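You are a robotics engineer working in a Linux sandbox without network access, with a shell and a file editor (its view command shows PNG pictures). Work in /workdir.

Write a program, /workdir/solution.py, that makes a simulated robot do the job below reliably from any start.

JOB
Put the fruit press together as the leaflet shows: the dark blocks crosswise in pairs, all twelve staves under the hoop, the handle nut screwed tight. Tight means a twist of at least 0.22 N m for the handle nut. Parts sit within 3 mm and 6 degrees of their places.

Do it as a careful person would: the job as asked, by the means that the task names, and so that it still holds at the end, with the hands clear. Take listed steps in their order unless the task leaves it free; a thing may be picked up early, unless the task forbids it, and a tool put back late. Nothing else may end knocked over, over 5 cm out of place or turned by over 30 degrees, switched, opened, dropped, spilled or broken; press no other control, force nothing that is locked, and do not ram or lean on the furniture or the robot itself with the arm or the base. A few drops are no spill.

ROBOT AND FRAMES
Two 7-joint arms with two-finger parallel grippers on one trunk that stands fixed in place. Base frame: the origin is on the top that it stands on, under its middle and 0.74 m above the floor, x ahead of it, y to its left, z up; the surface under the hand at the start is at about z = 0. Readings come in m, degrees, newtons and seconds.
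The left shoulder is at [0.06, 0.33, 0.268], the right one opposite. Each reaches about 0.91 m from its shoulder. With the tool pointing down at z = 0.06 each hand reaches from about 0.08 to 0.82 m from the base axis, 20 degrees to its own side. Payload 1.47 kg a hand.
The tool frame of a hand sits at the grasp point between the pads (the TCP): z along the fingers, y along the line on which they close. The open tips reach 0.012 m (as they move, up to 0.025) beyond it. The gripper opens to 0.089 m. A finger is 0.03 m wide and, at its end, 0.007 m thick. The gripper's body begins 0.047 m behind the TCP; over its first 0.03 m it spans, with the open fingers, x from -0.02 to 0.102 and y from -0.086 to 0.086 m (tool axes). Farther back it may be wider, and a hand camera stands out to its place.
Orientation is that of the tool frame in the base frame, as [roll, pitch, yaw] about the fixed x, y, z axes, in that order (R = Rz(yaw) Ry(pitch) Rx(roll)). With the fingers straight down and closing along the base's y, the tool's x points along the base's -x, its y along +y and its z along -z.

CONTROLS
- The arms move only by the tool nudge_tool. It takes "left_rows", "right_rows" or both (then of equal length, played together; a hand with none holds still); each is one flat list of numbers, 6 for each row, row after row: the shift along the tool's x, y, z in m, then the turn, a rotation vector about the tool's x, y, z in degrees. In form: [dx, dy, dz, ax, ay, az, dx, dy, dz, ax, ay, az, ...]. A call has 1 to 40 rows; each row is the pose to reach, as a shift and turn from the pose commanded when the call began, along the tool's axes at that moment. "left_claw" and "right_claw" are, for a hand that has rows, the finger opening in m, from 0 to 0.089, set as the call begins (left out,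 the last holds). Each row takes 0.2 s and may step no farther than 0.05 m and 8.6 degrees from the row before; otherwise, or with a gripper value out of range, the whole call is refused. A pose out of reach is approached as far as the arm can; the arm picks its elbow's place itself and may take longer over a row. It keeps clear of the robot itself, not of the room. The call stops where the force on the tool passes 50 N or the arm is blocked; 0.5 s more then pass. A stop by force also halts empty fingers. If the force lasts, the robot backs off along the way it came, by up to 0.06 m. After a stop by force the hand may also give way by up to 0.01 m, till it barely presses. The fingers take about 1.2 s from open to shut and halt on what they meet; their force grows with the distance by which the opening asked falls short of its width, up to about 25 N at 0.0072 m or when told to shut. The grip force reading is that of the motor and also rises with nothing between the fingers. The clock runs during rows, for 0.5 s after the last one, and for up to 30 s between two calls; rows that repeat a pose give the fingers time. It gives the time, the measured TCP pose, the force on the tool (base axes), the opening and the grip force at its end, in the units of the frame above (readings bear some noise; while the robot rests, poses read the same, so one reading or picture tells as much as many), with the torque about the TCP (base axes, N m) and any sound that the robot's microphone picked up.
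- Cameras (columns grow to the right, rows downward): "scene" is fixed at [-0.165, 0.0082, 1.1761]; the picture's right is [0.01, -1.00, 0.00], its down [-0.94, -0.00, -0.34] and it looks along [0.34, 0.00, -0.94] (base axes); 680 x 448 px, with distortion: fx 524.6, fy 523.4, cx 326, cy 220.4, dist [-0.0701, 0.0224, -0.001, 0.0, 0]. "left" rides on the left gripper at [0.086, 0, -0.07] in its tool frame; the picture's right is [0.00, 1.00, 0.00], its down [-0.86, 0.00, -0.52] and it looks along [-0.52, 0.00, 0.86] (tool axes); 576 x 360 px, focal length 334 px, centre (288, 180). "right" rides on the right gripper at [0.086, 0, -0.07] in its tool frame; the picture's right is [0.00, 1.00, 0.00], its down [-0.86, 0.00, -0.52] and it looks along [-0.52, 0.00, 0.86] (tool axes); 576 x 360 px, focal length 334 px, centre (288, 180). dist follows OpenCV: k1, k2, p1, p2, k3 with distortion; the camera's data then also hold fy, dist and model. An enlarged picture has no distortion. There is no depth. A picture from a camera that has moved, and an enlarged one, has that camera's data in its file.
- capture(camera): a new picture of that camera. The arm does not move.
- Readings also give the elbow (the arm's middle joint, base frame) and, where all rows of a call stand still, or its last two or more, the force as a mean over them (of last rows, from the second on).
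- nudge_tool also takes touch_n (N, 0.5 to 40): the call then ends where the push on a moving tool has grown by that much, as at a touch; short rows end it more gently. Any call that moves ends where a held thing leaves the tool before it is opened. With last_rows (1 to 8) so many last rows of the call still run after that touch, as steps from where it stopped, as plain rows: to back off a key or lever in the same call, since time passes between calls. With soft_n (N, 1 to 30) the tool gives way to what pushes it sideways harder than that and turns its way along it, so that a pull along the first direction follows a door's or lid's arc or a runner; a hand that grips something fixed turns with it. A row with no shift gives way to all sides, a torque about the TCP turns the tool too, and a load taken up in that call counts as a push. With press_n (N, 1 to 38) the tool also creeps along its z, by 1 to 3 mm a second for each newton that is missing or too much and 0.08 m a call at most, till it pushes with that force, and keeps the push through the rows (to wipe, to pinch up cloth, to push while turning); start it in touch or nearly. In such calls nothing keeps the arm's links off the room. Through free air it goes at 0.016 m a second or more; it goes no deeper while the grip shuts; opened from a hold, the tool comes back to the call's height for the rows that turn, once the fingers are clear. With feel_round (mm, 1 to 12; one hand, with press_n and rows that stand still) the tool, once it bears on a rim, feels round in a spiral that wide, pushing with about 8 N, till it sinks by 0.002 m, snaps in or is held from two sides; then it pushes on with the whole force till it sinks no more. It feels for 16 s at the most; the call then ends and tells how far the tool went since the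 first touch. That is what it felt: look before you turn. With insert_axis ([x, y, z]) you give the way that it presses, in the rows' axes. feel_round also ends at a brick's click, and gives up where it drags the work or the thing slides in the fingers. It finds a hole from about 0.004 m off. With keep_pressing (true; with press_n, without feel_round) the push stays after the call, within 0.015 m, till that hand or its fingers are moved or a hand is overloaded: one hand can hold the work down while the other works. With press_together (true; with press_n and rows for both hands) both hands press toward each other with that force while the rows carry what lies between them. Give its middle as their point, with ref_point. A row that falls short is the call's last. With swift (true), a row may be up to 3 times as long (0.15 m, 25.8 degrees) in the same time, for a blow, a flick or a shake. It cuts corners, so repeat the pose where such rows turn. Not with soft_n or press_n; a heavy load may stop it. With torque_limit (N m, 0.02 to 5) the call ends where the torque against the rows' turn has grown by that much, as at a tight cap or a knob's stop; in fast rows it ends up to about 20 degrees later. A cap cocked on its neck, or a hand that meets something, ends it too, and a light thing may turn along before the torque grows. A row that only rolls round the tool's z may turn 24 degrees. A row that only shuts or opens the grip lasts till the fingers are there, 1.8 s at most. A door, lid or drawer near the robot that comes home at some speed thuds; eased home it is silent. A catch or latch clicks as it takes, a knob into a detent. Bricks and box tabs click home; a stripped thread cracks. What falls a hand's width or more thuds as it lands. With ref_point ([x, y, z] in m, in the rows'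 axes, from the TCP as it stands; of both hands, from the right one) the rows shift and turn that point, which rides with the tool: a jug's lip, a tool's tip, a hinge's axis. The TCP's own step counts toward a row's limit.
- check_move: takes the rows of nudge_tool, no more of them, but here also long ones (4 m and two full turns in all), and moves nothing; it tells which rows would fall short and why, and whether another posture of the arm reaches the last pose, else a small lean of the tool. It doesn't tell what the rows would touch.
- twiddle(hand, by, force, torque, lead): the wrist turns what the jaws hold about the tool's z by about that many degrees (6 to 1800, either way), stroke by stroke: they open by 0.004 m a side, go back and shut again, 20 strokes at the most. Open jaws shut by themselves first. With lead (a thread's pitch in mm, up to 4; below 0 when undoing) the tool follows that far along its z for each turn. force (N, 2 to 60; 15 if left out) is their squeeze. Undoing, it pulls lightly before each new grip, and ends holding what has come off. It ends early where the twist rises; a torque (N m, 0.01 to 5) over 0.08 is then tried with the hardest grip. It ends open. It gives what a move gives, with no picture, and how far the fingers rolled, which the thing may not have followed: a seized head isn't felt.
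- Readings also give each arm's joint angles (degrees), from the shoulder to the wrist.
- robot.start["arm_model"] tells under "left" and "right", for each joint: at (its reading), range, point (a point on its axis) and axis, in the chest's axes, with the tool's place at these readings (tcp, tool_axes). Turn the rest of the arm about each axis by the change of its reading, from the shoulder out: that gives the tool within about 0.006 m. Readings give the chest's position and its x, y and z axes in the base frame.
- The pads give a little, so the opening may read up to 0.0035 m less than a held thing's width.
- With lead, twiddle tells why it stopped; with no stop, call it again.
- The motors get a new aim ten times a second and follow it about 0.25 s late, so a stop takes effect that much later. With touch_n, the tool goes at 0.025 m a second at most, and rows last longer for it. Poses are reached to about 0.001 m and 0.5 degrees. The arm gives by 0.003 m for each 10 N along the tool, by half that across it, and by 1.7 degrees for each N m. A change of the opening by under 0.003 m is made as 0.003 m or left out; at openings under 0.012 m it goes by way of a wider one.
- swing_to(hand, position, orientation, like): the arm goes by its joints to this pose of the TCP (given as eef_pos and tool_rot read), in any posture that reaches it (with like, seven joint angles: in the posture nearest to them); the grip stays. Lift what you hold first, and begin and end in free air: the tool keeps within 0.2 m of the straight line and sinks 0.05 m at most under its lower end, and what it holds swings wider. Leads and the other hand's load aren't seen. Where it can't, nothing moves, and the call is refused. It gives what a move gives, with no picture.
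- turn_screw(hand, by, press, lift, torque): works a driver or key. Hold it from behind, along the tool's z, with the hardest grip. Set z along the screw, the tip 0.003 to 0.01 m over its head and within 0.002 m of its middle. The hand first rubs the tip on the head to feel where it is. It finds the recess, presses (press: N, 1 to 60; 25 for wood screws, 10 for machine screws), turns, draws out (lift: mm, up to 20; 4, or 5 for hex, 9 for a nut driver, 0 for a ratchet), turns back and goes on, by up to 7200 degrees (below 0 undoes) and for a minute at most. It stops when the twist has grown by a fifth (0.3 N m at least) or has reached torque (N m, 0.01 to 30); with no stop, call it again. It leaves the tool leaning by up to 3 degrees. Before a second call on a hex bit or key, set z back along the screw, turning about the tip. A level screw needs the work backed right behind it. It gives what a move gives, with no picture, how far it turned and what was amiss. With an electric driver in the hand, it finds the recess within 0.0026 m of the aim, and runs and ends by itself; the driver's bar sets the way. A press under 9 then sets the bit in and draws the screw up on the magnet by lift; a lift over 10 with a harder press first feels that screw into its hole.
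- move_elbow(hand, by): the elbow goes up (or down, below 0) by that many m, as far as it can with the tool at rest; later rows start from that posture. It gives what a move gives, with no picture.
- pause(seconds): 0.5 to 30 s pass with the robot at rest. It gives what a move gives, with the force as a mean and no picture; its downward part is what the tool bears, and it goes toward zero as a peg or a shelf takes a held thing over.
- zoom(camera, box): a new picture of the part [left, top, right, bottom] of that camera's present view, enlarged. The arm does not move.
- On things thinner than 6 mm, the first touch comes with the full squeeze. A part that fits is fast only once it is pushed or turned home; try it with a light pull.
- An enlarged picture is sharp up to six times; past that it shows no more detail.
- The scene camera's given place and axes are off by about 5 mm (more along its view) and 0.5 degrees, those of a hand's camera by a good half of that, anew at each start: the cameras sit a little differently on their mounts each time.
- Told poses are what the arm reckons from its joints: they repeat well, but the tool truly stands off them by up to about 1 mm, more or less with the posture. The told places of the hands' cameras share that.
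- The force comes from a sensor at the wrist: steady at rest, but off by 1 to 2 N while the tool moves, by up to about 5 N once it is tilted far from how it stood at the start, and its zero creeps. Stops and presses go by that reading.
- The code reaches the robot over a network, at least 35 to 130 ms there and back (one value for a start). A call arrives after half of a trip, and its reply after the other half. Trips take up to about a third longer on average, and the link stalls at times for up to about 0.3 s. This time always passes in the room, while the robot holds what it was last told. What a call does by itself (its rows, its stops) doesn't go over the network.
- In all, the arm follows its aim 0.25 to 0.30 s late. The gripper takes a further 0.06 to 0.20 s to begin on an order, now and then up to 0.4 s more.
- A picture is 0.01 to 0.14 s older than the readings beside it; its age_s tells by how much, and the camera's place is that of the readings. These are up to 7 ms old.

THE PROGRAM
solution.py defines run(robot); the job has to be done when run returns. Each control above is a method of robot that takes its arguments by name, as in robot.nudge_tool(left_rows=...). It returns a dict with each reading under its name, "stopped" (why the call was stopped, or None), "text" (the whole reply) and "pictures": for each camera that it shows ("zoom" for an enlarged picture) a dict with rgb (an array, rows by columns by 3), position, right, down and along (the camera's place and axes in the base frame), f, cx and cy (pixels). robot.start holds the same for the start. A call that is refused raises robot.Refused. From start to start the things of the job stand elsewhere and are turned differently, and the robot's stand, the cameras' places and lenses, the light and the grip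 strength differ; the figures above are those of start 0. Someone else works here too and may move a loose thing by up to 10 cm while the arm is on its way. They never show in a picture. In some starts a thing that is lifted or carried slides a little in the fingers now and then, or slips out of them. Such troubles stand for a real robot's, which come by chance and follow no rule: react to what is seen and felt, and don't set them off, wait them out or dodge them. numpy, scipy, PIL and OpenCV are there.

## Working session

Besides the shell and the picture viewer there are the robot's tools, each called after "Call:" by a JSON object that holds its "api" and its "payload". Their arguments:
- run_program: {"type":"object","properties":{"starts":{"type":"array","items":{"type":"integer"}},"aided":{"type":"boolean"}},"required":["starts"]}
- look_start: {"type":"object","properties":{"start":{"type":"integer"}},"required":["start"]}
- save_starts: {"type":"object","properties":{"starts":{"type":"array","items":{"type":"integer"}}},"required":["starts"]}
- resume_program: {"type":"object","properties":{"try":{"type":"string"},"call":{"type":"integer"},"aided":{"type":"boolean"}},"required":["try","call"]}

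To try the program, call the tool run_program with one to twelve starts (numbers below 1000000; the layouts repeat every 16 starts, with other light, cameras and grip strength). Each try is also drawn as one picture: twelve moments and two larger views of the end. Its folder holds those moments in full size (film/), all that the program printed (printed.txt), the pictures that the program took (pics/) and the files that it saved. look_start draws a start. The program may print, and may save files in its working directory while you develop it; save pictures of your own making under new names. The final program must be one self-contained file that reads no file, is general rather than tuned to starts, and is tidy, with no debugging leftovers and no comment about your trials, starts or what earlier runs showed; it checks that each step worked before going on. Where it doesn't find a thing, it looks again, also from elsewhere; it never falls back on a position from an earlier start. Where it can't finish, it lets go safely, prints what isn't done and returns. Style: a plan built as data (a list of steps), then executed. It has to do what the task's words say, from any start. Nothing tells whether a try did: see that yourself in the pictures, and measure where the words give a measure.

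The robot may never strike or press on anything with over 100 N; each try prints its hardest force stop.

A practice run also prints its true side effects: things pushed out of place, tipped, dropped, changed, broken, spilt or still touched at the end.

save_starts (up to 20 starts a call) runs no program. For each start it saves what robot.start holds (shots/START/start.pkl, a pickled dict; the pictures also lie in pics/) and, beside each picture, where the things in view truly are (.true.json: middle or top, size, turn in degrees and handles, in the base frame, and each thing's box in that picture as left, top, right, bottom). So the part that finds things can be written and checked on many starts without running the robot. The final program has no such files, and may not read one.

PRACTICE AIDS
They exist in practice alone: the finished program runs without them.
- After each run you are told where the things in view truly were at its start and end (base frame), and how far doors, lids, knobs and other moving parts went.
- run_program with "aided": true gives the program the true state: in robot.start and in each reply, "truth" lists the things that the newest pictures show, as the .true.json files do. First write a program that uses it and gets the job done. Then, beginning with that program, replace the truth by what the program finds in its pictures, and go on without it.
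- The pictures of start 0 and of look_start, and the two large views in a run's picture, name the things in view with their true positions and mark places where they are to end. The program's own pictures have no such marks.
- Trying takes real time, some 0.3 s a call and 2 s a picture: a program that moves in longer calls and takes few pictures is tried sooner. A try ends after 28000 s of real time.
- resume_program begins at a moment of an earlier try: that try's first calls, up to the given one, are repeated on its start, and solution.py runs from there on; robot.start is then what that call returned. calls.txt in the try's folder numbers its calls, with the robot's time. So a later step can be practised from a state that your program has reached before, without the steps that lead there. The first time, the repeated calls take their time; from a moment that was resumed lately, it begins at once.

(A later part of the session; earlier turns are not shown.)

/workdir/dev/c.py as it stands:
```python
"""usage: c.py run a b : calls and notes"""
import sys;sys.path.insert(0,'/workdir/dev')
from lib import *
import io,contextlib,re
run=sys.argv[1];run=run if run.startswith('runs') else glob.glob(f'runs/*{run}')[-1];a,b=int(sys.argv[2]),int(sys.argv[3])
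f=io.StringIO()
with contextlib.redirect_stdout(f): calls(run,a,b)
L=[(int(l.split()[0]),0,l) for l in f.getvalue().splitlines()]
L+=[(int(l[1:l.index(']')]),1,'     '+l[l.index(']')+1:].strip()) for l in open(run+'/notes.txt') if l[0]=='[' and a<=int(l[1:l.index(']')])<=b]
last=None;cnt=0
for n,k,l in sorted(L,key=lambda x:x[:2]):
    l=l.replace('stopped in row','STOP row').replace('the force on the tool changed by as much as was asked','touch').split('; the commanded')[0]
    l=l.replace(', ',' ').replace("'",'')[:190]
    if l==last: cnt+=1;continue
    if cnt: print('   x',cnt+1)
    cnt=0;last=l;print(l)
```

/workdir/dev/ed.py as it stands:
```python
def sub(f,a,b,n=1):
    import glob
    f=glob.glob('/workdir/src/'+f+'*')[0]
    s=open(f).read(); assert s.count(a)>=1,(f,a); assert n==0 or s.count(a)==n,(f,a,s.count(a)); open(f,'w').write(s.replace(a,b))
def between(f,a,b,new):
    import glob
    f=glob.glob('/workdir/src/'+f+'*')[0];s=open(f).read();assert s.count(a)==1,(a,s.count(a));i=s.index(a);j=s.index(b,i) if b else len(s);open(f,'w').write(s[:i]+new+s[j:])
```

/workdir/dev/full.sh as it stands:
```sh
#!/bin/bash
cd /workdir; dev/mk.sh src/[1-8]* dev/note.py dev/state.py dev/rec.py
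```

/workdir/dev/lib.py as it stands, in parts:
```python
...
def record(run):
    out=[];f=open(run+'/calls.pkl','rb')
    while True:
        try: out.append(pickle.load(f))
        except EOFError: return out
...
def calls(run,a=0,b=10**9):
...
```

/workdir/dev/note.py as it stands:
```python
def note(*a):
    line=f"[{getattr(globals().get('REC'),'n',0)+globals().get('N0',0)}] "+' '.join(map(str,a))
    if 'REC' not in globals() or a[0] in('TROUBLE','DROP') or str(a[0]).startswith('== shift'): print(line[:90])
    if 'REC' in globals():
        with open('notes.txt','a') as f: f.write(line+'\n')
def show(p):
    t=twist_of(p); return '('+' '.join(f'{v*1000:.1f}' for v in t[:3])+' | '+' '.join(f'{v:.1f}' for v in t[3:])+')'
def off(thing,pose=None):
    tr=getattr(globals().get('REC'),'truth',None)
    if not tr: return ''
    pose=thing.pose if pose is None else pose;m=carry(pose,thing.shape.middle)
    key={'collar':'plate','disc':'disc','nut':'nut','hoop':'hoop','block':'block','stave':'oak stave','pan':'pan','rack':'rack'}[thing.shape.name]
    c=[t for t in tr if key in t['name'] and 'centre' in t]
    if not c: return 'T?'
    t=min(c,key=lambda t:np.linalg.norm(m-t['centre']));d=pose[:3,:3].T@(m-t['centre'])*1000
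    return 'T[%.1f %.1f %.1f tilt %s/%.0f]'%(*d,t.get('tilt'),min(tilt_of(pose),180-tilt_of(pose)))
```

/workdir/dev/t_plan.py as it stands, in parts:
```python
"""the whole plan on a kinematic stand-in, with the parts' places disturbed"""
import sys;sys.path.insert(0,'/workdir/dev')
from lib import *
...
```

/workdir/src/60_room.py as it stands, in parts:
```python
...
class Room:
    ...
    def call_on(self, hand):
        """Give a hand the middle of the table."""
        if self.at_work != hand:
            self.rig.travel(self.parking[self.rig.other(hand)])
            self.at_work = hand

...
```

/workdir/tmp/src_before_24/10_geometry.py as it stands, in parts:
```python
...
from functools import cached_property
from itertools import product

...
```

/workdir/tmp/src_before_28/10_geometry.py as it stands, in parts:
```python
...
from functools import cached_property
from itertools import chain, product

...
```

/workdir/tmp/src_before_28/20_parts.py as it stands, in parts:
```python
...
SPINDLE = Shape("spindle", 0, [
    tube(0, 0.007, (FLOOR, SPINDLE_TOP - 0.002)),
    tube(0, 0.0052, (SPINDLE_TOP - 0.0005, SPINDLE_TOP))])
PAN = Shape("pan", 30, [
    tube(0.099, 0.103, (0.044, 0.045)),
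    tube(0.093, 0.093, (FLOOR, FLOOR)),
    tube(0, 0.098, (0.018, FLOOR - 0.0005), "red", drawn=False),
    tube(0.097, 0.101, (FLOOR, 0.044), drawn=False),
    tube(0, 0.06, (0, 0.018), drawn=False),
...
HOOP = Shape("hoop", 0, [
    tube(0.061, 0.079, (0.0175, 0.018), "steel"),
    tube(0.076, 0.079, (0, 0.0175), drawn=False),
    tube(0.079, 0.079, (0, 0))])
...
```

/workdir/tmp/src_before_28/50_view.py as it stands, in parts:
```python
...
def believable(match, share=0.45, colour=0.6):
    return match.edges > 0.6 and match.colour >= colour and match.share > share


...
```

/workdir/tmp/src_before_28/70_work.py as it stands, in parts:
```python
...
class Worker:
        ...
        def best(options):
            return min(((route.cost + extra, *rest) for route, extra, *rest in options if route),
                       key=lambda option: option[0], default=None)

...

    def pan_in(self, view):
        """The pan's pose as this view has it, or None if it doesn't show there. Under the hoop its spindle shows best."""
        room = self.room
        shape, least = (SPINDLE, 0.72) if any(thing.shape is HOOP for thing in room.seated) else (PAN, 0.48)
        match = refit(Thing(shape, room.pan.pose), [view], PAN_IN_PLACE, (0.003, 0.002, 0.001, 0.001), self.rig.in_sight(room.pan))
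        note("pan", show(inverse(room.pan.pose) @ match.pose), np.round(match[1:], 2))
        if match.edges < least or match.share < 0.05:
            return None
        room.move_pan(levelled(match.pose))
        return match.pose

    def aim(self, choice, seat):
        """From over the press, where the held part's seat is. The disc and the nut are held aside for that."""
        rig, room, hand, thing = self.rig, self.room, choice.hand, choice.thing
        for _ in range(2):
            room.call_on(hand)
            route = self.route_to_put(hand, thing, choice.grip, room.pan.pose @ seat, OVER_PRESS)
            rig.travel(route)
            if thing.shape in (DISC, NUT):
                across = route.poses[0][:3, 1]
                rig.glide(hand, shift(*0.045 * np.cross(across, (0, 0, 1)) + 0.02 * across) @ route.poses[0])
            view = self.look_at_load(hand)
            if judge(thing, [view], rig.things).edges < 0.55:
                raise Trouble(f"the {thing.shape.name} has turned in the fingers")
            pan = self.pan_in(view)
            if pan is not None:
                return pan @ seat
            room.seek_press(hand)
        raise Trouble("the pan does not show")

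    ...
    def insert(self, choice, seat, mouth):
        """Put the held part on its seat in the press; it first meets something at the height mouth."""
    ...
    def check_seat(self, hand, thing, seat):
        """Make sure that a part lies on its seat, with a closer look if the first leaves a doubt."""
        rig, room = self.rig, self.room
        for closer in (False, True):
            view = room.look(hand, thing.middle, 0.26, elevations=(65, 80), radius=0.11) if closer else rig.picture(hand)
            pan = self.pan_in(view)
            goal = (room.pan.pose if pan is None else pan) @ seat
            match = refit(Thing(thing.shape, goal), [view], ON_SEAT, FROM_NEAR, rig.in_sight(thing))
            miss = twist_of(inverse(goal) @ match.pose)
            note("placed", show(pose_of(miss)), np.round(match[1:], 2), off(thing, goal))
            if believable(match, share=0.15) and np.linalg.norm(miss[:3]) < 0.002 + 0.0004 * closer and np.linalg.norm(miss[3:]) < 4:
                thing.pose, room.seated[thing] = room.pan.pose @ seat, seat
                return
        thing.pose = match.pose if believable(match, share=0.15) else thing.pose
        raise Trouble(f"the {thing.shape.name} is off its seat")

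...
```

```bash
cd /workdir && export OMP_NUM_THREADS=1 OPENBLAS_NUM_THREADS=1 && cat > tmp/e.py <<'E'
import sys;sys.path.insert(0,'/workdir/dev')
from ed import *
sub('70','''    def pan_in(self, view):
        """The pan's pose as this view has it, or None if it doesn't show there. Under the hoop its spindle shows best."""
        room = self.room
        shape, least = (SPINDLE, 0.72) if any(thing.shape is HOOP for thing in room.seated) else (PAN, 0.48)
''','''    def pan_in(self, view, just_found=False):
        """The pan's pose as this view has it, or None if it doesn't show there. Under the hoop its spindle shows best."""
        room = self.room
        shape = SPINDLE if any(thing.shape is HOOP for thing in room.seated) else PAN
        least = 0.72 if shape is SPINDLE and not just_found else 0.48
''')
sub('70','''        for _ in range(2):
            room.call_on(hand)
''','''        for just_found in (False, True):
            room.call_on(hand)
''')
sub('70','''            pan = self.pan_in(view)
            if pan is not None:''','''            pan = self.pan_in(view, just_found)
            if pan is not None:''')
sub('70','''            if believable(match, share=0.15) and np.linalg.norm(miss[:3]) < 0.002 + 0.0004 * closer and np.linalg.norm(miss[3:]) < 4:
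''','''            shows = believable(match, share=0.15, colour=0.6 if match.edges < 0.85 else 0.2)
            if shows and np.linalg.norm(miss[:3]) < 0.002 + 0.0004 * closer and np.linalg.norm(miss[3:]) < 4:
''')
sub('70','''match.pose if believable(match, share=0.15) else thing.pose''','''match.pose if shows else thing.pose''')
sub('10','from itertools import chain, product','from itertools import product')
E
python3 tmp/e.py; grep -n "chain" src/*.py; time python3 dev/t_plan.py "[13]" 0 0 | tail -5; dev/full.sh
```

```text
13 0 ok 68 | dr0.9/0 br0.4/0 bl0.9/0 bl0.6/1 bl1.1/0 cr1.8/2 hl0.4/0 [== shift nut left 1.52 2 3  ] nr0.7/0
real	1m9.881s
user	1m7.416s
sys	0m0.353s
```

Call:
{"api": "run_program", "payload": {"starts": [61,63,64,65], "aided": true}}

```text
start 61: the program ran to its end; ended at 1254 s after 692 calls; force stops 0; side effects: none; picture: runs/028_start61/film.png
truly, at the start (base frame, m): press pan middle [0.318, 0.03, 0.068], turned -90.0 degrees; oak stave middle [0.391, 0.313, 0.056], turned -12.0 degrees; oak stave middle [0.381, 0.264, 0.056], turned -12.0 degrees; oak stave middle [0.371, 0.215, 0.056], turned -12.0 degrees; oak stave middle [0.446, 0.301, 0.056], turned -12.0 degrees; oak stave middle [0.436, 0.252, 0.056], turned -12.0 degrees; oak stave middle [0.426, 0.203, 0.056], turned -12.0 degrees; oak stave middle [0.418, -0.121, 0.056], turned -5.0 degrees; oak stave middle [0.413, -0.171, 0.056], turned -5.0 degrees; oak stave middle [0.409, -0.221, 0.056], turned -5.0 degrees; oak stave middle [0.473, -0.126, 0.056], turned -5.0 degrees; oak stave middle [0.469, -0.176, 0.056], turned -5.0 degrees; oak stave middle [0.465, -0.226, 0.056], turned -5.0 degrees; dark press block middle [0.506, 0.388,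 0.013], turned 160.0 degrees; dark press block middle [0.052, 0.138, 0.013], turned -29.0 degrees; dark press block middle [0.291, 0.374, 0.013], turned 1.0 degrees
truly, at the end (base frame, m): press pan middle [0.318, 0.03, 0.068], turned -90.0 degrees; oak stave middle [0.277, 0.088, 0.08], turned -60.0 degrees; oak stave middle [0.343, -0.028, 0.08], turned -60.0 degrees; oak stave middle [0.252, -0.003, 0.08], turned -150.0 degrees; oak stave middle [0.252, 0.064, 0.08], turned -30.0 degrees; oak stave middle [0.367, -0.004, 0.08], turned -30.0 degrees; oak stave middle [0.276, -0.028, 0.08], turned 60.0 degrees; oak stave middle [0.243, 0.03, 0.08], turned 0.0 degrees; oak stave middle [0.31, 0.097, 0.08], turned 90.0 degrees; oak stave middle [0.368, 0.063, 0.08], turned 30.0 degrees; oak stave middle [0.31, -0.037, 0.08], turned -90.0 degrees; oak stave middle [0.343, 0.088, 0.08], turned 60.0 degrees; dark press block middle [0.279, 0.031, 0.059], turned 90.0 degrees; dark press block middle [0.31, 0.059, 0.085], turned -180.0 degrees; dark press block middle [0.31, 0.002, 0.085], turned 0.0 degrees; oak pressing disc middle [0.31, 0.03, 0.045], turned -115.0 degrees
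[107] TROUBLE the left hand met something: stopped in row 8 (left hand): the force on the 
[515] == shift nut left 2.14 0 3 (-21.6 0.0 23.4 | 0.0 135.0 0.0) (444.3 -373.7 3.3 | 5.5 
The handle nut is down and bore a twist of 0.46 N m.
The press is put together.
calls 692 real 1960 cpu 180

start 63: the program ran to its end; ended at 1243 s after 667 calls; force stops 0; side effects: none; picture: runs/028_start63/film.png
truly, at the start (base frame, m): press pan middle [0.368, 0.03, 0.068], turned -90.0 degrees; oak stave middle [0.475, 0.318, 0.056], turned 0.0 degrees; oak stave middle [0.475, 0.268, 0.056], turned 0.0 degrees; oak stave middle [0.474, 0.218, 0.056], turned 0.0 degrees; oak stave middle [0.531, 0.317, 0.056], turned 0.0 degrees; oak stave middle [0.531, 0.267, 0.056], turned 0.0 degrees; oak stave middle [0.53, 0.217, 0.056], turned 0.0 degrees; oak stave middle [0.464, -0.122, 0.056], turned -7.0 degrees; oak stave middle [0.458, -0.172, 0.056], turned -7.0 degrees; oak stave middle [0.452, -0.221, 0.056], turned -7.0 degrees; oak stave middle [0.519, -0.128, 0.056], turned -7.0 degrees; oak stave middle [0.514, -0.178, 0.056], turned -7.0 degrees; oak stave middle [0.508, -0.228, 0.056], turned -7.0 degrees; dark press block middle [0.221, 0.286, 0.013], turned 39.0 degrees; dark press block middle [0.214, 0.424, 0.013], turned 106.0 degrees; dark press block middle [0.187, 0.13, 0.013], turned 113.0 degrees
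truly, at the end (base frame, m): press pan middle [0.368, 0.03, 0.068], turned -90.0 degrees; oak stave middle [0.303, 0.064, 0.08], turned -30.0 degrees; oak stave middle [0.394, -0.028, 0.08], turned -60.0 degrees; oak stave middle [0.302, -0.003, 0.08], turned 31.0 degrees; oak stave middle [0.326, -0.028, 0.08], turned 60.0 degrees; oak stave middle [0.326, 0.088, 0.08], turned -60.0 degrees; oak stave middle [0.417, -0.004, 0.08], turned -30.0 degrees; oak stave middle [0.293, 0.03, 0.08], turned 0.0 degrees; oak stave middle [0.36, -0.037, 0.08], turned -90.0 degrees; oak stave middle [0.418, 0.063, 0.08], turned 30.0 degrees; oak stave middle [0.36, 0.097, 0.08], turned 90.0 degrees; oak stave middle [0.393, 0.088, 0.08], turned 60.0 degrees; oak stave middle [0.427, 0.03, 0.08], turned 1.0 degrees; dark press block middle [0.359, 0.059, 0.085], turned 179.0 degrees; dark press block middle [0.332, 0.029, 0.059], turned -90.0 degrees; dark press block middle [0.359, 0.001, 0.085], turned 0.0 degrees
[502] == shift nut right 0.87 0 3 (-21.6 0.0 23.4 | 0.0 135.0 0.0) (443.7 -372.3 3.3 | 16.
The handle nut is down and bore a twist of 0.47 N m.
The press is put together.
calls 667 real 1961 cpu 173

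start 64: the program ran to its end; ended at 1225 s after 689 calls; force stops 0; side effects: none; picture: runs/028_start64/film.png
truly, at the start (base frame, m): press pan middle [0.368, -0.07, 0.068], turned -90.0 degrees; oak stave middle [0.433, 0.184, 0.056], turned -6.0 degrees; oak stave middle [0.428, 0.134, 0.056], turned -6.0 degrees; oak stave middle [0.422, 0.084, 0.056], turned -6.0 degrees; oak stave middle [0.489, 0.178, 0.056], turned -6.0 degrees; oak stave middle [0.483, 0.128, 0.056], turned -6.0 degrees; oak stave middle [0.478, 0.078, 0.056], turned -6.0 degrees; oak stave middle [0.426, -0.24, 0.056], turned 2.0 degrees; oak stave middle [0.427, -0.29, 0.056], turned 2.0 degrees; oak stave middle [0.429, -0.34, 0.056], turned 2.0 degrees; oak stave middle [0.482, -0.238, 0.056], turned 2.0 degrees; oak stave middle [0.483, -0.288, 0.056], turned 2.0 degrees; oak stave middle [0.485, -0.338, 0.056], turned 2.0 degrees; dark press block middle [0.476, 0.385, 0.013], turned -148.0 degrees; dark press block middle [0.35, 0.141, 0.013], turned -97.0 degrees; dark press block middle [0.449, 0.286, 0.013], turned 111.0 degrees
truly, at the end (base frame, m): press pan middle [0.368, -0.07, 0.068], turned -90.0 degrees; oak stave middle [0.418, -0.036, 0.08], turned 30.0 degrees; oak stave middle [0.36, -0.137, 0.08], turned -90.0 degrees; oak stave middle [0.36, -0.003, 0.08], turned -90.0 degrees; oak stave middle [0.327, -0.128, 0.08], turned -120.0 degrees; oak stave middle [0.302, -0.104, 0.08], turned -150.0 degrees; oak stave middle [0.293, -0.07, 0.08], turned 0.0 degrees; oak stave middle [0.427, -0.07, 0.08], turned 0.0 degrees; oak stave middle [0.393, -0.128, 0.08], turned -59.0 degrees; oak stave middle [0.394, -0.012, 0.08],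 turned 60.0 degrees; oak stave middle [0.417, -0.104, 0.08], turned -30.0 degrees; oak stave middle [0.302, -0.036, 0.08], turned -30.0 degrees; oak stave middle [0.326, -0.012, 0.08], turned -59.0 degrees; dark press block middle [0.359, -0.04, 0.085], turned -180.0 degrees; dark press block middle [0.388, -0.07, 0.059], turned 90.0 degrees; dark press block middle [0.359, -0.097, 0.085], turned 0.0 degrees
[519] == shift nut right 1.03 0 3 (-21.6 0.0 23.4 | 0.0 135.0 0.0) (443.7 -493.0 3.3 | 16.
The handle nut is down and bore a twist of 0.45 N m.
The press is put together.
calls 689 real 1923 cpu 151

start 65: the program ran to its end; ended at 1288 s after 744 calls; force stops 0; side effects: none; picture: runs/028_start65/film.png
truly, at the start (base frame, m): press pan middle [0.368, -0.07, 0.068], turned -90.0 degrees; oak stave middle [0.465, 0.225, 0.056], turned 3.0 degrees; oak stave middle [0.467, 0.175, 0.056], turned 3.0 degrees; oak stave middle [0.469, 0.125, 0.056], turned 3.0 degrees; oak stave middle [0.521, 0.227, 0.056], turned 3.0 degrees; oak stave middle [0.523, 0.178, 0.056], turned 3.0 degrees; oak stave middle [0.525, 0.128, 0.056], turned 3.0 degrees; oak stave middle [0.46, -0.231, 0.056], turned -13.0 degrees; oak stave middle [0.449, -0.28, 0.056], turned -13.0 degrees; oak stave middle [0.438, -0.329, 0.056], turned -13.0 degrees; oak stave middle [0.515, -0.243, 0.056], turned -13.0 degrees; oak stave middle [0.504, -0.292, 0.056], turned -13.0 degrees; oak stave middle [0.493, -0.341, 0.056], turned -13.0 degrees; dark press block middle [0.362, 0.129, 0.013], turned 96.0 degrees; dark press block middle [0.089, 0.198, 0.013], turned -163.0 degrees; dark press block middle [0.311, 0.22, 0.013], turned -3.0 degrees
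truly, at the end (base frame, m): press pan middle [0.368, -0.07, 0.068], turned -90.0 degrees; oak stave middle [0.302, -0.103, 0.08], turned -151.0 degrees; oak stave middle [0.36, -0.003, 0.08], turned -90.0 degrees; oak stave middle [0.293, -0.07, 0.08], turned 0.0 degrees; oak stave middle [0.327, -0.128, 0.08], turned -121.0 degrees; oak stave middle [0.36, -0.137, 0.08], turned -91.0 degrees; oak stave middle [0.427, -0.07, 0.08], turned -1.0 degrees; oak stave middle [0.418, -0.036, 0.08], turned 29.0 degrees; oak stave middle [0.394, -0.128, 0.08], turned -60.0 degrees; oak stave middle [0.302, -0.037, 0.08], turned -30.0 degrees; oak stave middle [0.393, -0.012, 0.08], turned 60.0 degrees; oak stave middle [0.418, -0.103, 0.08], turned -30.0 degrees; oak stave middle [0.327, -0.012, 0.08], turned 120.0 degrees; dark press block middle [0.36, -0.042, 0.085], turned -179.0 degrees; dark press block middle [0.359, -0.099, 0.085], turned 180.0 degrees; dark press block middle [0.389, -0.071, 0.059], turned 89.0 degrees
[127] TROUBLE the block is off its seat
[553] == shift nut right 0.52 0 10 (-12.6 0.0 8.0 | 0.0 90.0 0.0) (485.0 -491.4 15.0 | -12
[575] == shift nut right 0.84 0 3 (-21.6 0.0 23.4 | 0.0 135.0 0.0) (462.6 -491.4 3.3 | -21
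The handle nut is down and bore a twist of 0.41 N m.
The press is put together.
calls 744 real 2045 cpu 161
```

```bash
cd /workdir && python3 dev/c.py 028_start61 92 125 | cut -c1-300; echo; python3 dev/c.py 028_start65 112 150 | cut -c1-260
```

```text
92 nudge l  [0.2767 0.0309 0.1921] [179.8 -11.6 1.2] F [-0.6 0.2 -0.1] w 0.0744 185.0 
93 nudge l {touch_n: 4} [0.2772 0.0312 0.0848] [179.4 -11.8 0.7] F [-0.4 0.1 -0.1] w 0.0744 190.1 
94 nudge l  [0.2778 0.0305 0.0858] [-179.9 -12.1 1.1] F [-0.6 0.4 -0.2] w 0.0744 191.1 
95 nudge l  [0.2762 0.0316 0.0857] [179.8 -11.6 0.6] F [-0.4 0.3 -0.2] w 0.0744 192.1 
96 nudge l  [0.2775 0.0309 0.0856] [-179.9 -12.1 1.1] F [-0.2 0.2 -0.2] w 0.0744 193.1 
97 nudge l {touch_n: 5} [0.276 0.0306 0.0708] [179.5 -11.8 1.2] F [-1.0 0.0 0.8] w 0.0744 194.8 STOP row 6 (left hand): touch
     lower (1.0 0.5 -0.2 | 0.3 -0.0 0.2) [-1.   0.   0.8] (0 0)
98 nudge l {left_claw: 0.089} [0.276 0.0307 0.0708] [179.5 -11.8 1.2] F [-0.5 0.2 0.1] w 0.0888 196.2 
99 nudge l  [0.2757 0.0308 0.1811] [179.5 -11.8 1.2] F [-0.8 0.3 0.0] w 0.0888 197.9 
100 capture l
     pan (0.5 -0.3 0.3 | -0.0 0.1 -0.1) [0.87 0.93 0.75]
     placed (1.7 -0.5 -0.0 | 0.0 0.2 0.4) [0.99 0.99 0.83] T[-2.0 -0.7 0.4 tilt 0/0]
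     STEP 3 lay a dark block on the disc (2 of 2) 198
     == block left 0.55 1
101 swing l  [0.2764 0.0307 0.2419] [179.4 -11.8 1.2] F [-0.5 0.3 -0.2] w 0.0888 200.2 
102 swing l  [0.3991 0.2364 0.2068] [-173.7 -0.2 -2.9] F [-0.6 -0.2 0.0] w 0.0888 201.8 
103 swing l  [0.364 0.4622 0.1723] [179.9 11.8 -6.9] F [-0.5 0.1 0.1] w 0.0888 203.6 
104 swing l  [0.3639 0.4619 0.1129] [179.9 12.0 -6.9] F [-0.4 -0.1 -0.3] w 0.0888 204.6 
105 zoom l
     examine block (-5.0 -0.9 0.0 | -0.0 0.3 0.8) [0.98 0.94 1.  ]
106 nudge l  [0.359 0.4643 0.068] [-179.8 11.7 -5.9] F [-0.5 0.1 -0.1] w 0.0888 205.8 
107 nudge l {touch_n: 8} [0.3541 0.4639 0.0406] [179.9 11.6 -5.9] F [-0.9 -0.1 1.7] w 0.0888 208.0 STOP row 8 (left hand): touch
     TROUBLE the left hand met something: STOP row 8 (left hand): touch
108 nudge l  [0.3543 0.4631 0.1809] [-179.8 11.6 -5.9] F [0.0 -0.1 0.1] w 0.0888 210.0 
109 swing l  [0.4419 0.4553 0.2805] [179.9 -2.9 -6.1] F [-0.4 0.3 0.1] w 0.0888 212.2 
110 capture l
111 swing l  [0.4211 0.4097 0.2038] [179.9 -2.9 -6.0] F [-0.5 0.2 0.0] w 0.0888 214.7 
112 zoom l
113 swing l  [0.3884 0.4687 0.2037] [179.9 -2.8 63.7] F [-0.3 0.0 0.0] w 0.0888 217.1 
114 zoom l
     seek block (362.6 415.4 -0.0 | -0.0 0.0 -4.5) 1 [((362.1 416.0 0.2 | 0.0 -0.1 -4.2) array([1.   0.91 1.  ]) T[67.8 47.2 0.1 tilt 0/0])]
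     == block left 1.17 1
115 swing l  [0.3843 0.4148 0.113] [-179.7 11.9 -4.1] F [0.1 0.2 0.2] w 0.0888 222.7 
116 zoom l
     examine block (-0.9 -0.9 -0.1 | -0.0 0.1 0.0) [1.   0.93 1.  ]
117 nudge l  [0.3754 0.4162 0.0686] [179.6 11.9 -4.1] F [-0.3 0.0 0.0] w 0.0888 224.0 
118 nudge l {touch_n: 8} [0.3662 0.4159 0.0242] [179.9 11.5 -4.6] F [-0.3 0.3 0.0] w 0.0888 226.6 
119 capture l
     examine block (-0.1 -0.2 0.0 | 0.1 -0.0 0.4) [0.97 0.83 1.  ]
120 nudge l {left_claw: 0.0} [0.3664 0.4158 0.0246] [-179.8 11.7 -4.6] F [-0.2 0.3 0.1] w 0.074 228.3 
121 nudge l  [0.3666 0.4168 0.0498] [180.0 11.9 -4.1] F [-0.2 0.2 -0.7] w 0.074 229.9 
122 nudge l  [0.3659 0.4171 0.1542] [180.0 11.9 -4.1] F [-0.1 0.2 -0.8] w 0.074 231.7 
123 swing l  [0.3663 0.4173 0.2155] [180.0 11.9 -4.1] F [-0.3 0.2 -0.5] w 0.074 232.9 
124 swing l  [0.4105 0.2337 0.2363] [-178.6 10.3 -1.0] F [-0.2 0.3 -0.5] w 0.074 235.1 
125 swing l  [0.3423 0.032 0.2542] [179.9 12.0 0.5] F [-0.3 0.3 -0.3] w 0.074 236.5 

112 swing l  [0.3758 0.0882 0.1998] [-176.7 8.2 -45.4] F [0.0 -0.2 -0.4] w 0.0745 222.4 
113 swing l  [0.3938 -0.0729 0.1949] [-180.0 11.8 -1.2] F [0.4 0.2 -0.1] w 0.0745 224.2 
114 capture l
     in hand (0.4 0.5 0.1 | 0.1 -0.3 0.0) [0.97 1.   0.92] T[-1.4 1.3 -0.6 tilt 0/0]
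     pan (-0.2 -0.2 -0.1 | -0.4 0.1 0.0) [0.65 0.97 0.77]
115 nudge l  [0.3941 -0.0716 0.1915] [179.8 12.2 -0.8] F [0.1 0.0 -0.4] w 0.0745 225.7 
116 nudge l  [0.3934 -0.0727 0.1915] [179.6 11.6 -0.9] F [0.4 0.4 -0.8] w 0.0745 226.7 
117 nudge l  [0.3942 -0.0714 0.1916] [179.6 11.6 -0.8] F [0.1 0.5 -0.6] w 0.0745 227.7 
118 nudge l {touch_n: 4} [0.393 -0.072 0.0853] [179.8 12.0 -0.8] F [0.0 0.2 -0.1] w 0.0745 232.9 
119 nudge l  [0.3947 -0.0718 0.0851] [179.8 12.0 -0.8] F [0.4 -0.2 0.0] w 0.0745 233.8 
120 nudge l  [0.3934 -0.0721 0.0859] [179.8 12.0 -0.8] F [-0.3 0.1 -0.3] w 0.0745 234.8 
121 nudge l  [0.3938 -0.0718 0.0855] [179.3 11.8 -1.4] F [0.1 0.1 -0.1] w 0.0745 235.8 
122 nudge l {touch_n: 5} [0.3944 -0.0728 0.0698] [179.8 12.0 -0.8] F [-0.1 0.2 0.7] w 0.0745 237.8 STOP row 7 (left hand): touch
     lower (-0.4 0.7 -0.6 | -0.1 -0.2 0.1) [-0.1  0.2  0.7] (0 0)
123 nudge l {left_claw: 0.089} [0.3945 -0.0729 0.0698] [179.8 12.0 -0.8] F [0.0 0.2 0.1] w 0.0887 239.2 
124 nudge l  [0.3946 -0.0726 0.1816] [179.7 11.9 -0.8] F [0.0 0.1 0.0] w 0.0887 240.9 
125 capture l
     pan (0.1 0.1 -0.1 | -0.4 0.1 0.1) [0.69 0.97 0.77]
     placed (-0.4 2.4 -0.8 | 0.0 -0.2 -0.1) [0.87 0.92 1.  ] T[-0.5 0.3 -0.1 tilt 0/0]
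126 swing l  [0.4219 -0.073 0.216] [179.9 -5.9 0.1] F [0.3 0.7 0.7] w 0.0887 242.9 
127 zoom l
     pan (-0.4 1.3 0.6 | -0.2 -0.0 -0.1) [0.75 0.95 0.91]
     placed (-1.0 2.5 -0.4 | -0.0 -0.2 0.1) [0.91 0.87 1.  ] T[-0.0 -0.8 0.6 tilt 0/0]
     TROUBLE the block is off its seat
128 swing l  [0.4816 -0.0409 0.2815] [-179.8 -2.8 20.2] F [0.2 0.2 0.2] w 0.0887 244.5 
129 capture l
130 swing l  [0.4453 -0.0512 0.25] [-179.9 -3.0 20.1] F [-0.1 0.5 -0.3] w 0.0887 246.1 
131 zoom l
132 swing l  [0.3901 -0.0132 0.2492] [-179.9 -3.2 90.5] F [-0.1 0.1 -0.2] w 0.0887 248.6 
133 zoom l
     seek block (390.5 -71.9 46.0 | 0.0 0.0 178.7) 0 [((390.7 -73.2 45.5 | -0.0 0.1 178.9) array([0.92 0.97 1.  ]) T[-0.7 1.2 -0.5 tilt 0/0])]
     == block left 0.83 0
134 swing l  [0.4021 -0.0456 0.206] [177.2 5.7 -45.5] F [-0.4 0.2 -0.2] w 0.0887 253.6 
135 swing l  [0.4131 -0.0737 0.1583] [-179.8 -11.9 178.6] F [-0.2 0.3 0.1] w 0.0887 257.1 
136 zoom l
     examine block (-0.6 0.9 0.1 | -0.0 -0.0 0.0) [0.96 0.99 0.83]
137 nudge l  [0.4019 -0.0721 0.1143] [179.7 -12.1 179.3] F [0.0 0.2 0.1] w 0.0887 258.4 
138 nudge l {touch_n: 8} [0.3945 -0.0729 0.0698] [-179.9 -11.9 178.7] F [-0.2 0.4 -0.3] w 0.0887 261.1 
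139 capture l
     examine block (-0.1 0.1 0.1 | 0.0 -0.3 0.1) [0.93 0.92 0.72]
140 nudge l {left_claw: 0.0} [0.3945 -0.0727 0.0699] [-179.9 -11.9 178.7] F [-0.3 0.5 0.2] w 0.0745 263.4 
141 nudge l  [0.3934 -0.0721 0.095] [-179.9 -11.9 179.3] F [0.1 0.3 -0.3] w 0.0745 265.0 
142 nudge l  [0.393 -0.0715 0.2004] [-179.8 -11.8 178.7] F [-0.1 0.1 -0.6] w 0.0745 266.8 
143 swing l  [0.3933 -0.0718 0.1941] [-179.8 -11.8 178.7] F [-0.1 0.2 -0.7] w 0.0745 267.7 
144 capture l
     in hand (-0.2 0.5 -0.2 | 0.1 0.1 -0.1) [0.97 1.   0.95] T[-0.4 -0.3 -0.2 tilt 0/0]
     pan (-0.7 0.7 0.2 | -0.3 -0.1 -0.0) [0.74 0.94 0.71]
145 nudge l  [0.3941 -0.0705 0.1919] [-179.6 -12.2 178.7] F [0.0 0.4 -0.5] w 0.0745 269.3 
146 nudge l  [0.3942 -0.0706 0.1908] [-179.6 -12.2 178.7] F [0.0 0.6 -0.3] w 0.0745 270.3 
147 nudge l  [0.3944 -0.0716 0.1914] [-179.6 -12.2 178.2] F [-0.4 0.3 -0.5] w 0.0745 271.2 
148 nudge l {touch_n: 4} [0.3942 -0.0705 0.0856] [-179.6 -12.2 178.2] F [0.2 0.3 -0.2] w 0.0745 276.4 
149 nudge l  [0.3935 -0.0706 0.0857] [-179.8 -11.7 178.7] F [0.3 0.0 0.2] w 0.0745 277.4 
150 nudge l  [0.3939 -0.0715 0.0852] [-179.6 -12.2 178.7] F [0.3 0.4 -0.3] w 0.0745 278.4 
```

```bash
cd /workdir && export OMP_NUM_THREADS=1 OPENBLAS_NUM_THREADS=1 && cat > dev/blocks.py <<'E'
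import sys;sys.path.insert(0,'/workdir/dev')
from lib import *
allv=[]
for run in sorted(sum((glob.glob('runs/'+p) for p in sys.argv[1:]),[])):
    if not os.path.exists(run+'/calls.pkl'): continue
    pan=None;best={}
    for name,k,rep in record(run):
        if not isinstance(rep,dict) or not rep.get('truth'): continue
        for t in rep['truth']:
            if t['name']=='press pan': pan=t
        if pan is None: continue
        a=np.radians(pan['yaw']+90);Rm=np.array([[np.cos(a),-np.sin(a)],[np.sin(a),np.cos(a)]]);c=np.array(pan['centre'][:2])-Rm@(.0085,0)
        for t in rep['truth']:
            if 'block' in t['name']:
                p=Rm.T@(np.array(t['centre'][:2])-c);z=t['centre'][2]
                for i,(s,h) in enumerate((((-.029,0),.059),((.029,0),.059),((0,-.029),.085),((0,.029),.085))):
                    if abs(z-h)<.002 and np.linalg.norm(p-s)<.012: best[i]=((p-s)*1000,(t['yaw']-pan['yaw']+45)%90-45)
    print(run[5:],' '.join('(%4.1f %4.1f|%2.0f)'%(*best[i][0],best[i][1]) for i in sorted(best)))
    allv+=[b[0] for b in best.values()]
allv=np.array(allv);d=np.linalg.norm(allv-0,axis=1);print(len(d),allv.mean(0),allv.std(0),np.sort(d)[-8:])
E
python3 dev/blocks.py '02[1-8]*'
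```

```text
021_start40 ( 0.5 -1.0|-1) ( 1.5  0.0| 0) (-0.5  1.0| 0) ( 1.5 -2.0| 0)
021_start41 ( 0.5 -1.0| 0) (-0.5  1.0| 0)
021_start43 ( 1.5  0.0| 0) ( 0.5 -1.0| 0) ( 0.5  0.0| 0)
021_start44 ( 0.5 -1.0| 0) (-0.5 -1.0| 0) (-0.5 -0.0|-1)
022_start41 ( 0.5  0.0| 0) ( 0.5 -1.0| 0) ( 0.5 -0.0| 0)
022_start44 (-1.1  1.0| 0) ( 0.5 -5.2| 5) (-0.9  0.3| 1)
023_start45 ( 1.5 -1.0| 0) ( 0.5  1.0| 0) ( 1.5 -0.0| 0)
023_start46 ( 0.5  1.0| 0) ( 1.5  0.0| 0) ( 1.5  1.0| 0)
023_start47 ( 1.5 -1.0| 0) (-0.5  0.0| 0) ( 0.5  1.0| 0) ( 1.5 -0.0| 0)
023_start48 
023_start49 ( 0.5  0.0| 0) ( 0.5  0.0| 0) ( 2.5 -1.0| 0)
023_start50 ( 0.5 -1.0| 0) ( 1.5  0.0| 0) ( 0.5 -0.0| 0)
024_start51 ( 0.4  0.9| 0) (-1.4  0.0| 0) ( 0.4 -0.3| 0) (-0.5  0.1| 0)
024_start52 
024_start53 
024_start54 
025_start52 (-0.5  0.0| 1) ( 0.5  1.0| 0) (-0.5 -7.0| 0)
025_start53 ( 0.5 -1.0| 0) ( 1.5 -1.0| 0) ( 0.5  0.0| 0)
025_start54 ( 0.2 -0.2| 0) ( 0.3 -1.2| 0) ( 0.4 -1.6| 0)
025_start55 ( 0.5 -0.6| 0) ( 0.0 -0.2| 2) (-1.0 -0.2| 1)
026_start52 ( 0.5  0.0| 0) (-0.5  0.0| 0) ( 0.5 -2.0| 0)
026_start56 ( 1.5 -1.0| 0) ( 0.5  0.0| 0) ( 1.5 -0.0| 0)
026_start57 ( 0.5  0.0| 0) ( 0.5  0.0| 0) ( 0.5  0.0| 0)
026_start58 (-1.5  0.0| 0) ( 0.5  0.0| 0) (-0.5  0.0| 0)
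026_start60 ( 1.5 -1.0| 0) ( 1.5  0.0| 0) ( 1.5  1.0| 0)
028_start61 (-1.5  1.0| 0) ( 0.5  1.0| 0) ( 0.5 -0.0| 0)
028_start63 ( 1.5 -1.0| 0) (-0.5  0.0| 0) (-0.5 -0.0|-1)
028_start64 ( 0.5  0.0| 0) (-0.5  0.0| 0) (-0.5  1.0| 0)
028_start65 ( 0.5 -1.0|-1) (-0.5  0.0| 0) ( 0.5 -1.0| 1)
77 [ 0.4006 -0.3144] [0.8374 1.2005] [1.8028 1.8028 1.8028 2.0616 2.5    2.6926 5.2417 7.0178]
```

```bash
cd /workdir && export OMP_NUM_THREADS=1 OPENBLAS_NUM_THREADS=1 && cat > tmp/t6.py <<'E'
import sys;sys.path.insert(0,'/workdir/dev')
from lib import *
for run in ('runs/022_start44','runs/025_start52'):
    n=-1;last=None
    for name,k,rep in record(run):
        if not isinstance(rep,dict): continue
        n+=1
        if rep.get('truth') and name in('capture','zoom'):
            b=sorted((round(t['centre'][2],3),t['centre'][0],t['centre'][1],t['yaw']) for t in rep['truth'] if 'block' in t['name'] and .05<t['centre'][2]<.09)
            new=[x for x in b if last is None or x not in last]
            if new: print(run[5:],n,new,[t['centre'] for t in rep['truth'] if t['name']=='press pan'])
            last=set(b)|(last or set())
E
python3 tmp/t6.py; grep -E "DROP|TROUBLE|STEP [2-7] " runs/022_start44/notes.txt | head -30 | cut -c1-120;grep -E "DROP|TROUBLE|STEP [2-7] " runs/025_start52/notes.txt | head -30| cut -c1-120
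```

```text
022_start44 85 [(0.059, 0.281, 0.08, 90.0)] [[0.318, 0.08, 0.068]]
022_start44 130 [(0.085, 0.31, 0.05, -1.0)] [[0.318, 0.08, 0.068]]
022_start44 153 [(0.085, 0.31, 0.108, 0.0)] [[0.318, 0.08, 0.068]]
022_start44 540 [(0.071, 0.304, 0.071, 102.0)] [[0.341, 0.079, 0.076]]
022_start44 543 [(0.059, 0.306, 0.062, 108.0), (0.085, 0.325, 0.098, 19.0), (0.085, 0.346, 0.038, 23.0)] [[0.343, 0.073, 0.068]]
025_start52 130 [(0.059, 0.28, 0.18, 91.0)] [[0.318, 0.18, 0.068]]
025_start52 167 [(0.085, 0.31, 0.152, 0.0)] [[0.318, 0.18, 0.068]]
025_start52 215 [(0.085, 0.309, 0.209, 180.0)] [[0.318, 0.18, 0.068]]
025_start52 569 [(0.085, 0.309, 0.202, -180.0)] [[0.318, 0.18, 0.068]]
[62] STEP 2 lay a dark block on the disc (1 of 2) 146
[85] STEP 3 lay a dark block on the disc (2 of 2) 179
[105] STEP 4 lay a dark block crosswise on the first pair (1 of 2) 210
[130] STEP 5 lay a dark block crosswise on the first pair (2 of 2) 243
[153] STEP 6 put the red collar on the spindle 275
[176] STEP 7 stand a stave in its slot (1 of 12) 313
[513] TROUBLE the nut is not where it was
[549] TROUBLE could not find the pan again
[566] TROUBLE could not find the nut again
[582] TROUBLE could not find the nut again
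[598] TROUBLE could not find the nut again
[614] TROUBLE could not find the nut again
[630] TROUBLE could not find the nut again
[646] TROUBLE could not find the nut again
[662] TROUBLE could not find the nut again
[678] TROUBLE could not find the nut again
[65] STEP 2 lay a dark block on the disc (1 of 2) 165
[89] STEP 3 lay a dark block on the disc (2 of 2) 206
[130] STEP 4 lay a dark block crosswise on the first pair (1 of 2) 280
[134] TROUBLE the block is not where it was
[167] STEP 5 lay a dark block crosswise on the first pair (2 of 2) 337
[179] DROP block [0.2019 0.1825 0.2279]
[181] TROUBLE the block slipped out of the fingers
[215] STEP 6 put the red collar on the spindle 409
[228] DROP collar [ 0.1498 -0.0104  0.2064]
[230] TROUBLE the collar slipped out of the fingers
[268] STEP 7 stand a stave in its slot (1 of 12) 498
[391] DROP stave [0.3848 0.1694 0.2299]
[393] TROUBLE the stave slipped out of the fingers
[449] DROP stave [0.4148 0.3377 0.2046]
[451] TROUBLE the stave slipped out of the fingers
[539] DROP stave [0.3086 0.2459 0.2203]
[541] TROUBLE the stave slipped out of the fingers
[566] TROUBLE the stave does not go down to its seat
[603] TROUBLE the stave does not go down to its seat
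[617] TROUBLE no hand can get at the stave
[617] TROUBLE no hand can get at the stave
[617] TROUBLE no hand can get at the stave
[617] TROUBLE no hand can get at the stave
[617] TROUBLE no hand can get at the stave
[617] TROUBLE no hand can get at the stave
[617] TROUBLE no hand can get at the stave
[617] TROUBLE no hand can get at the stave
[617] TROUBLE no hand can get at the stave
```

```bash
cd /workdir; ls -ld --time-style=full-iso runs/027* runs/028*/state_01* runs/028*/film.png | awk '{print $7,$9}'; grep -c "linked\|refused\|astray" runs/028*/notes.txt; cat dev/events.py | head -30
```

```text
14:43:02.433247226 runs/027_start0
00:00:00.000000000 runs/028_start61/film.png
14:51:56.026467898 runs/028_start61/state_01_44.pkl
00:00:00.000000000 runs/028_start63/film.png
14:52:01.943960736 runs/028_start63/state_01_46.pkl
00:00:00.000000000 runs/028_start64/film.png
14:51:56.942483363 runs/028_start64/state_01_46.pkl
00:00:00.000000000 runs/028_start65/film.png
14:52:02.804569088 runs/028_start65/state_01_48.pkl
runs/028_start61/notes.txt:0
runs/028_start63/notes.txt:0
runs/028_start64/notes.txt:1
runs/028_start65/notes.txt:0
"""slips and odd forces in the records of runs"""
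import sys;sys.path.insert(0,'/workdir/dev')
from lib import *
for run in sys.argv[1:]:
    if not os.path.exists(run+'/calls.pkl'): continue
    n=0;grips=0;since={}
    for name,k,rep in record(run)[1:]:
        if not isinstance(rep,dict): continue
        n+=1
        for h in('left','right'):
            if k.get(h+'_claw',1)==0: grips+=1;since[h]=(n,rep['clock'],rep[h+'_opening'])
            elif h+'_claw' in k: since.pop(h,None)
            elif h in since and h+'_opening' in rep:
                if 'left the tool' in (rep.get('stopped') or '') or rep[h+'_opening']<since[h][2]-.002:
                    print(run,n,name,'grip',grips,'calls after grip',n-since[h][0],'t',round(rep['clock']-since[h][1],1),'w',since[h][2],rep[h+'_opening'],rep[h+'_eef_pos'],(rep['stopped'] or '')[:50]);since.pop(h)
    print(run,'grips',grips)
```

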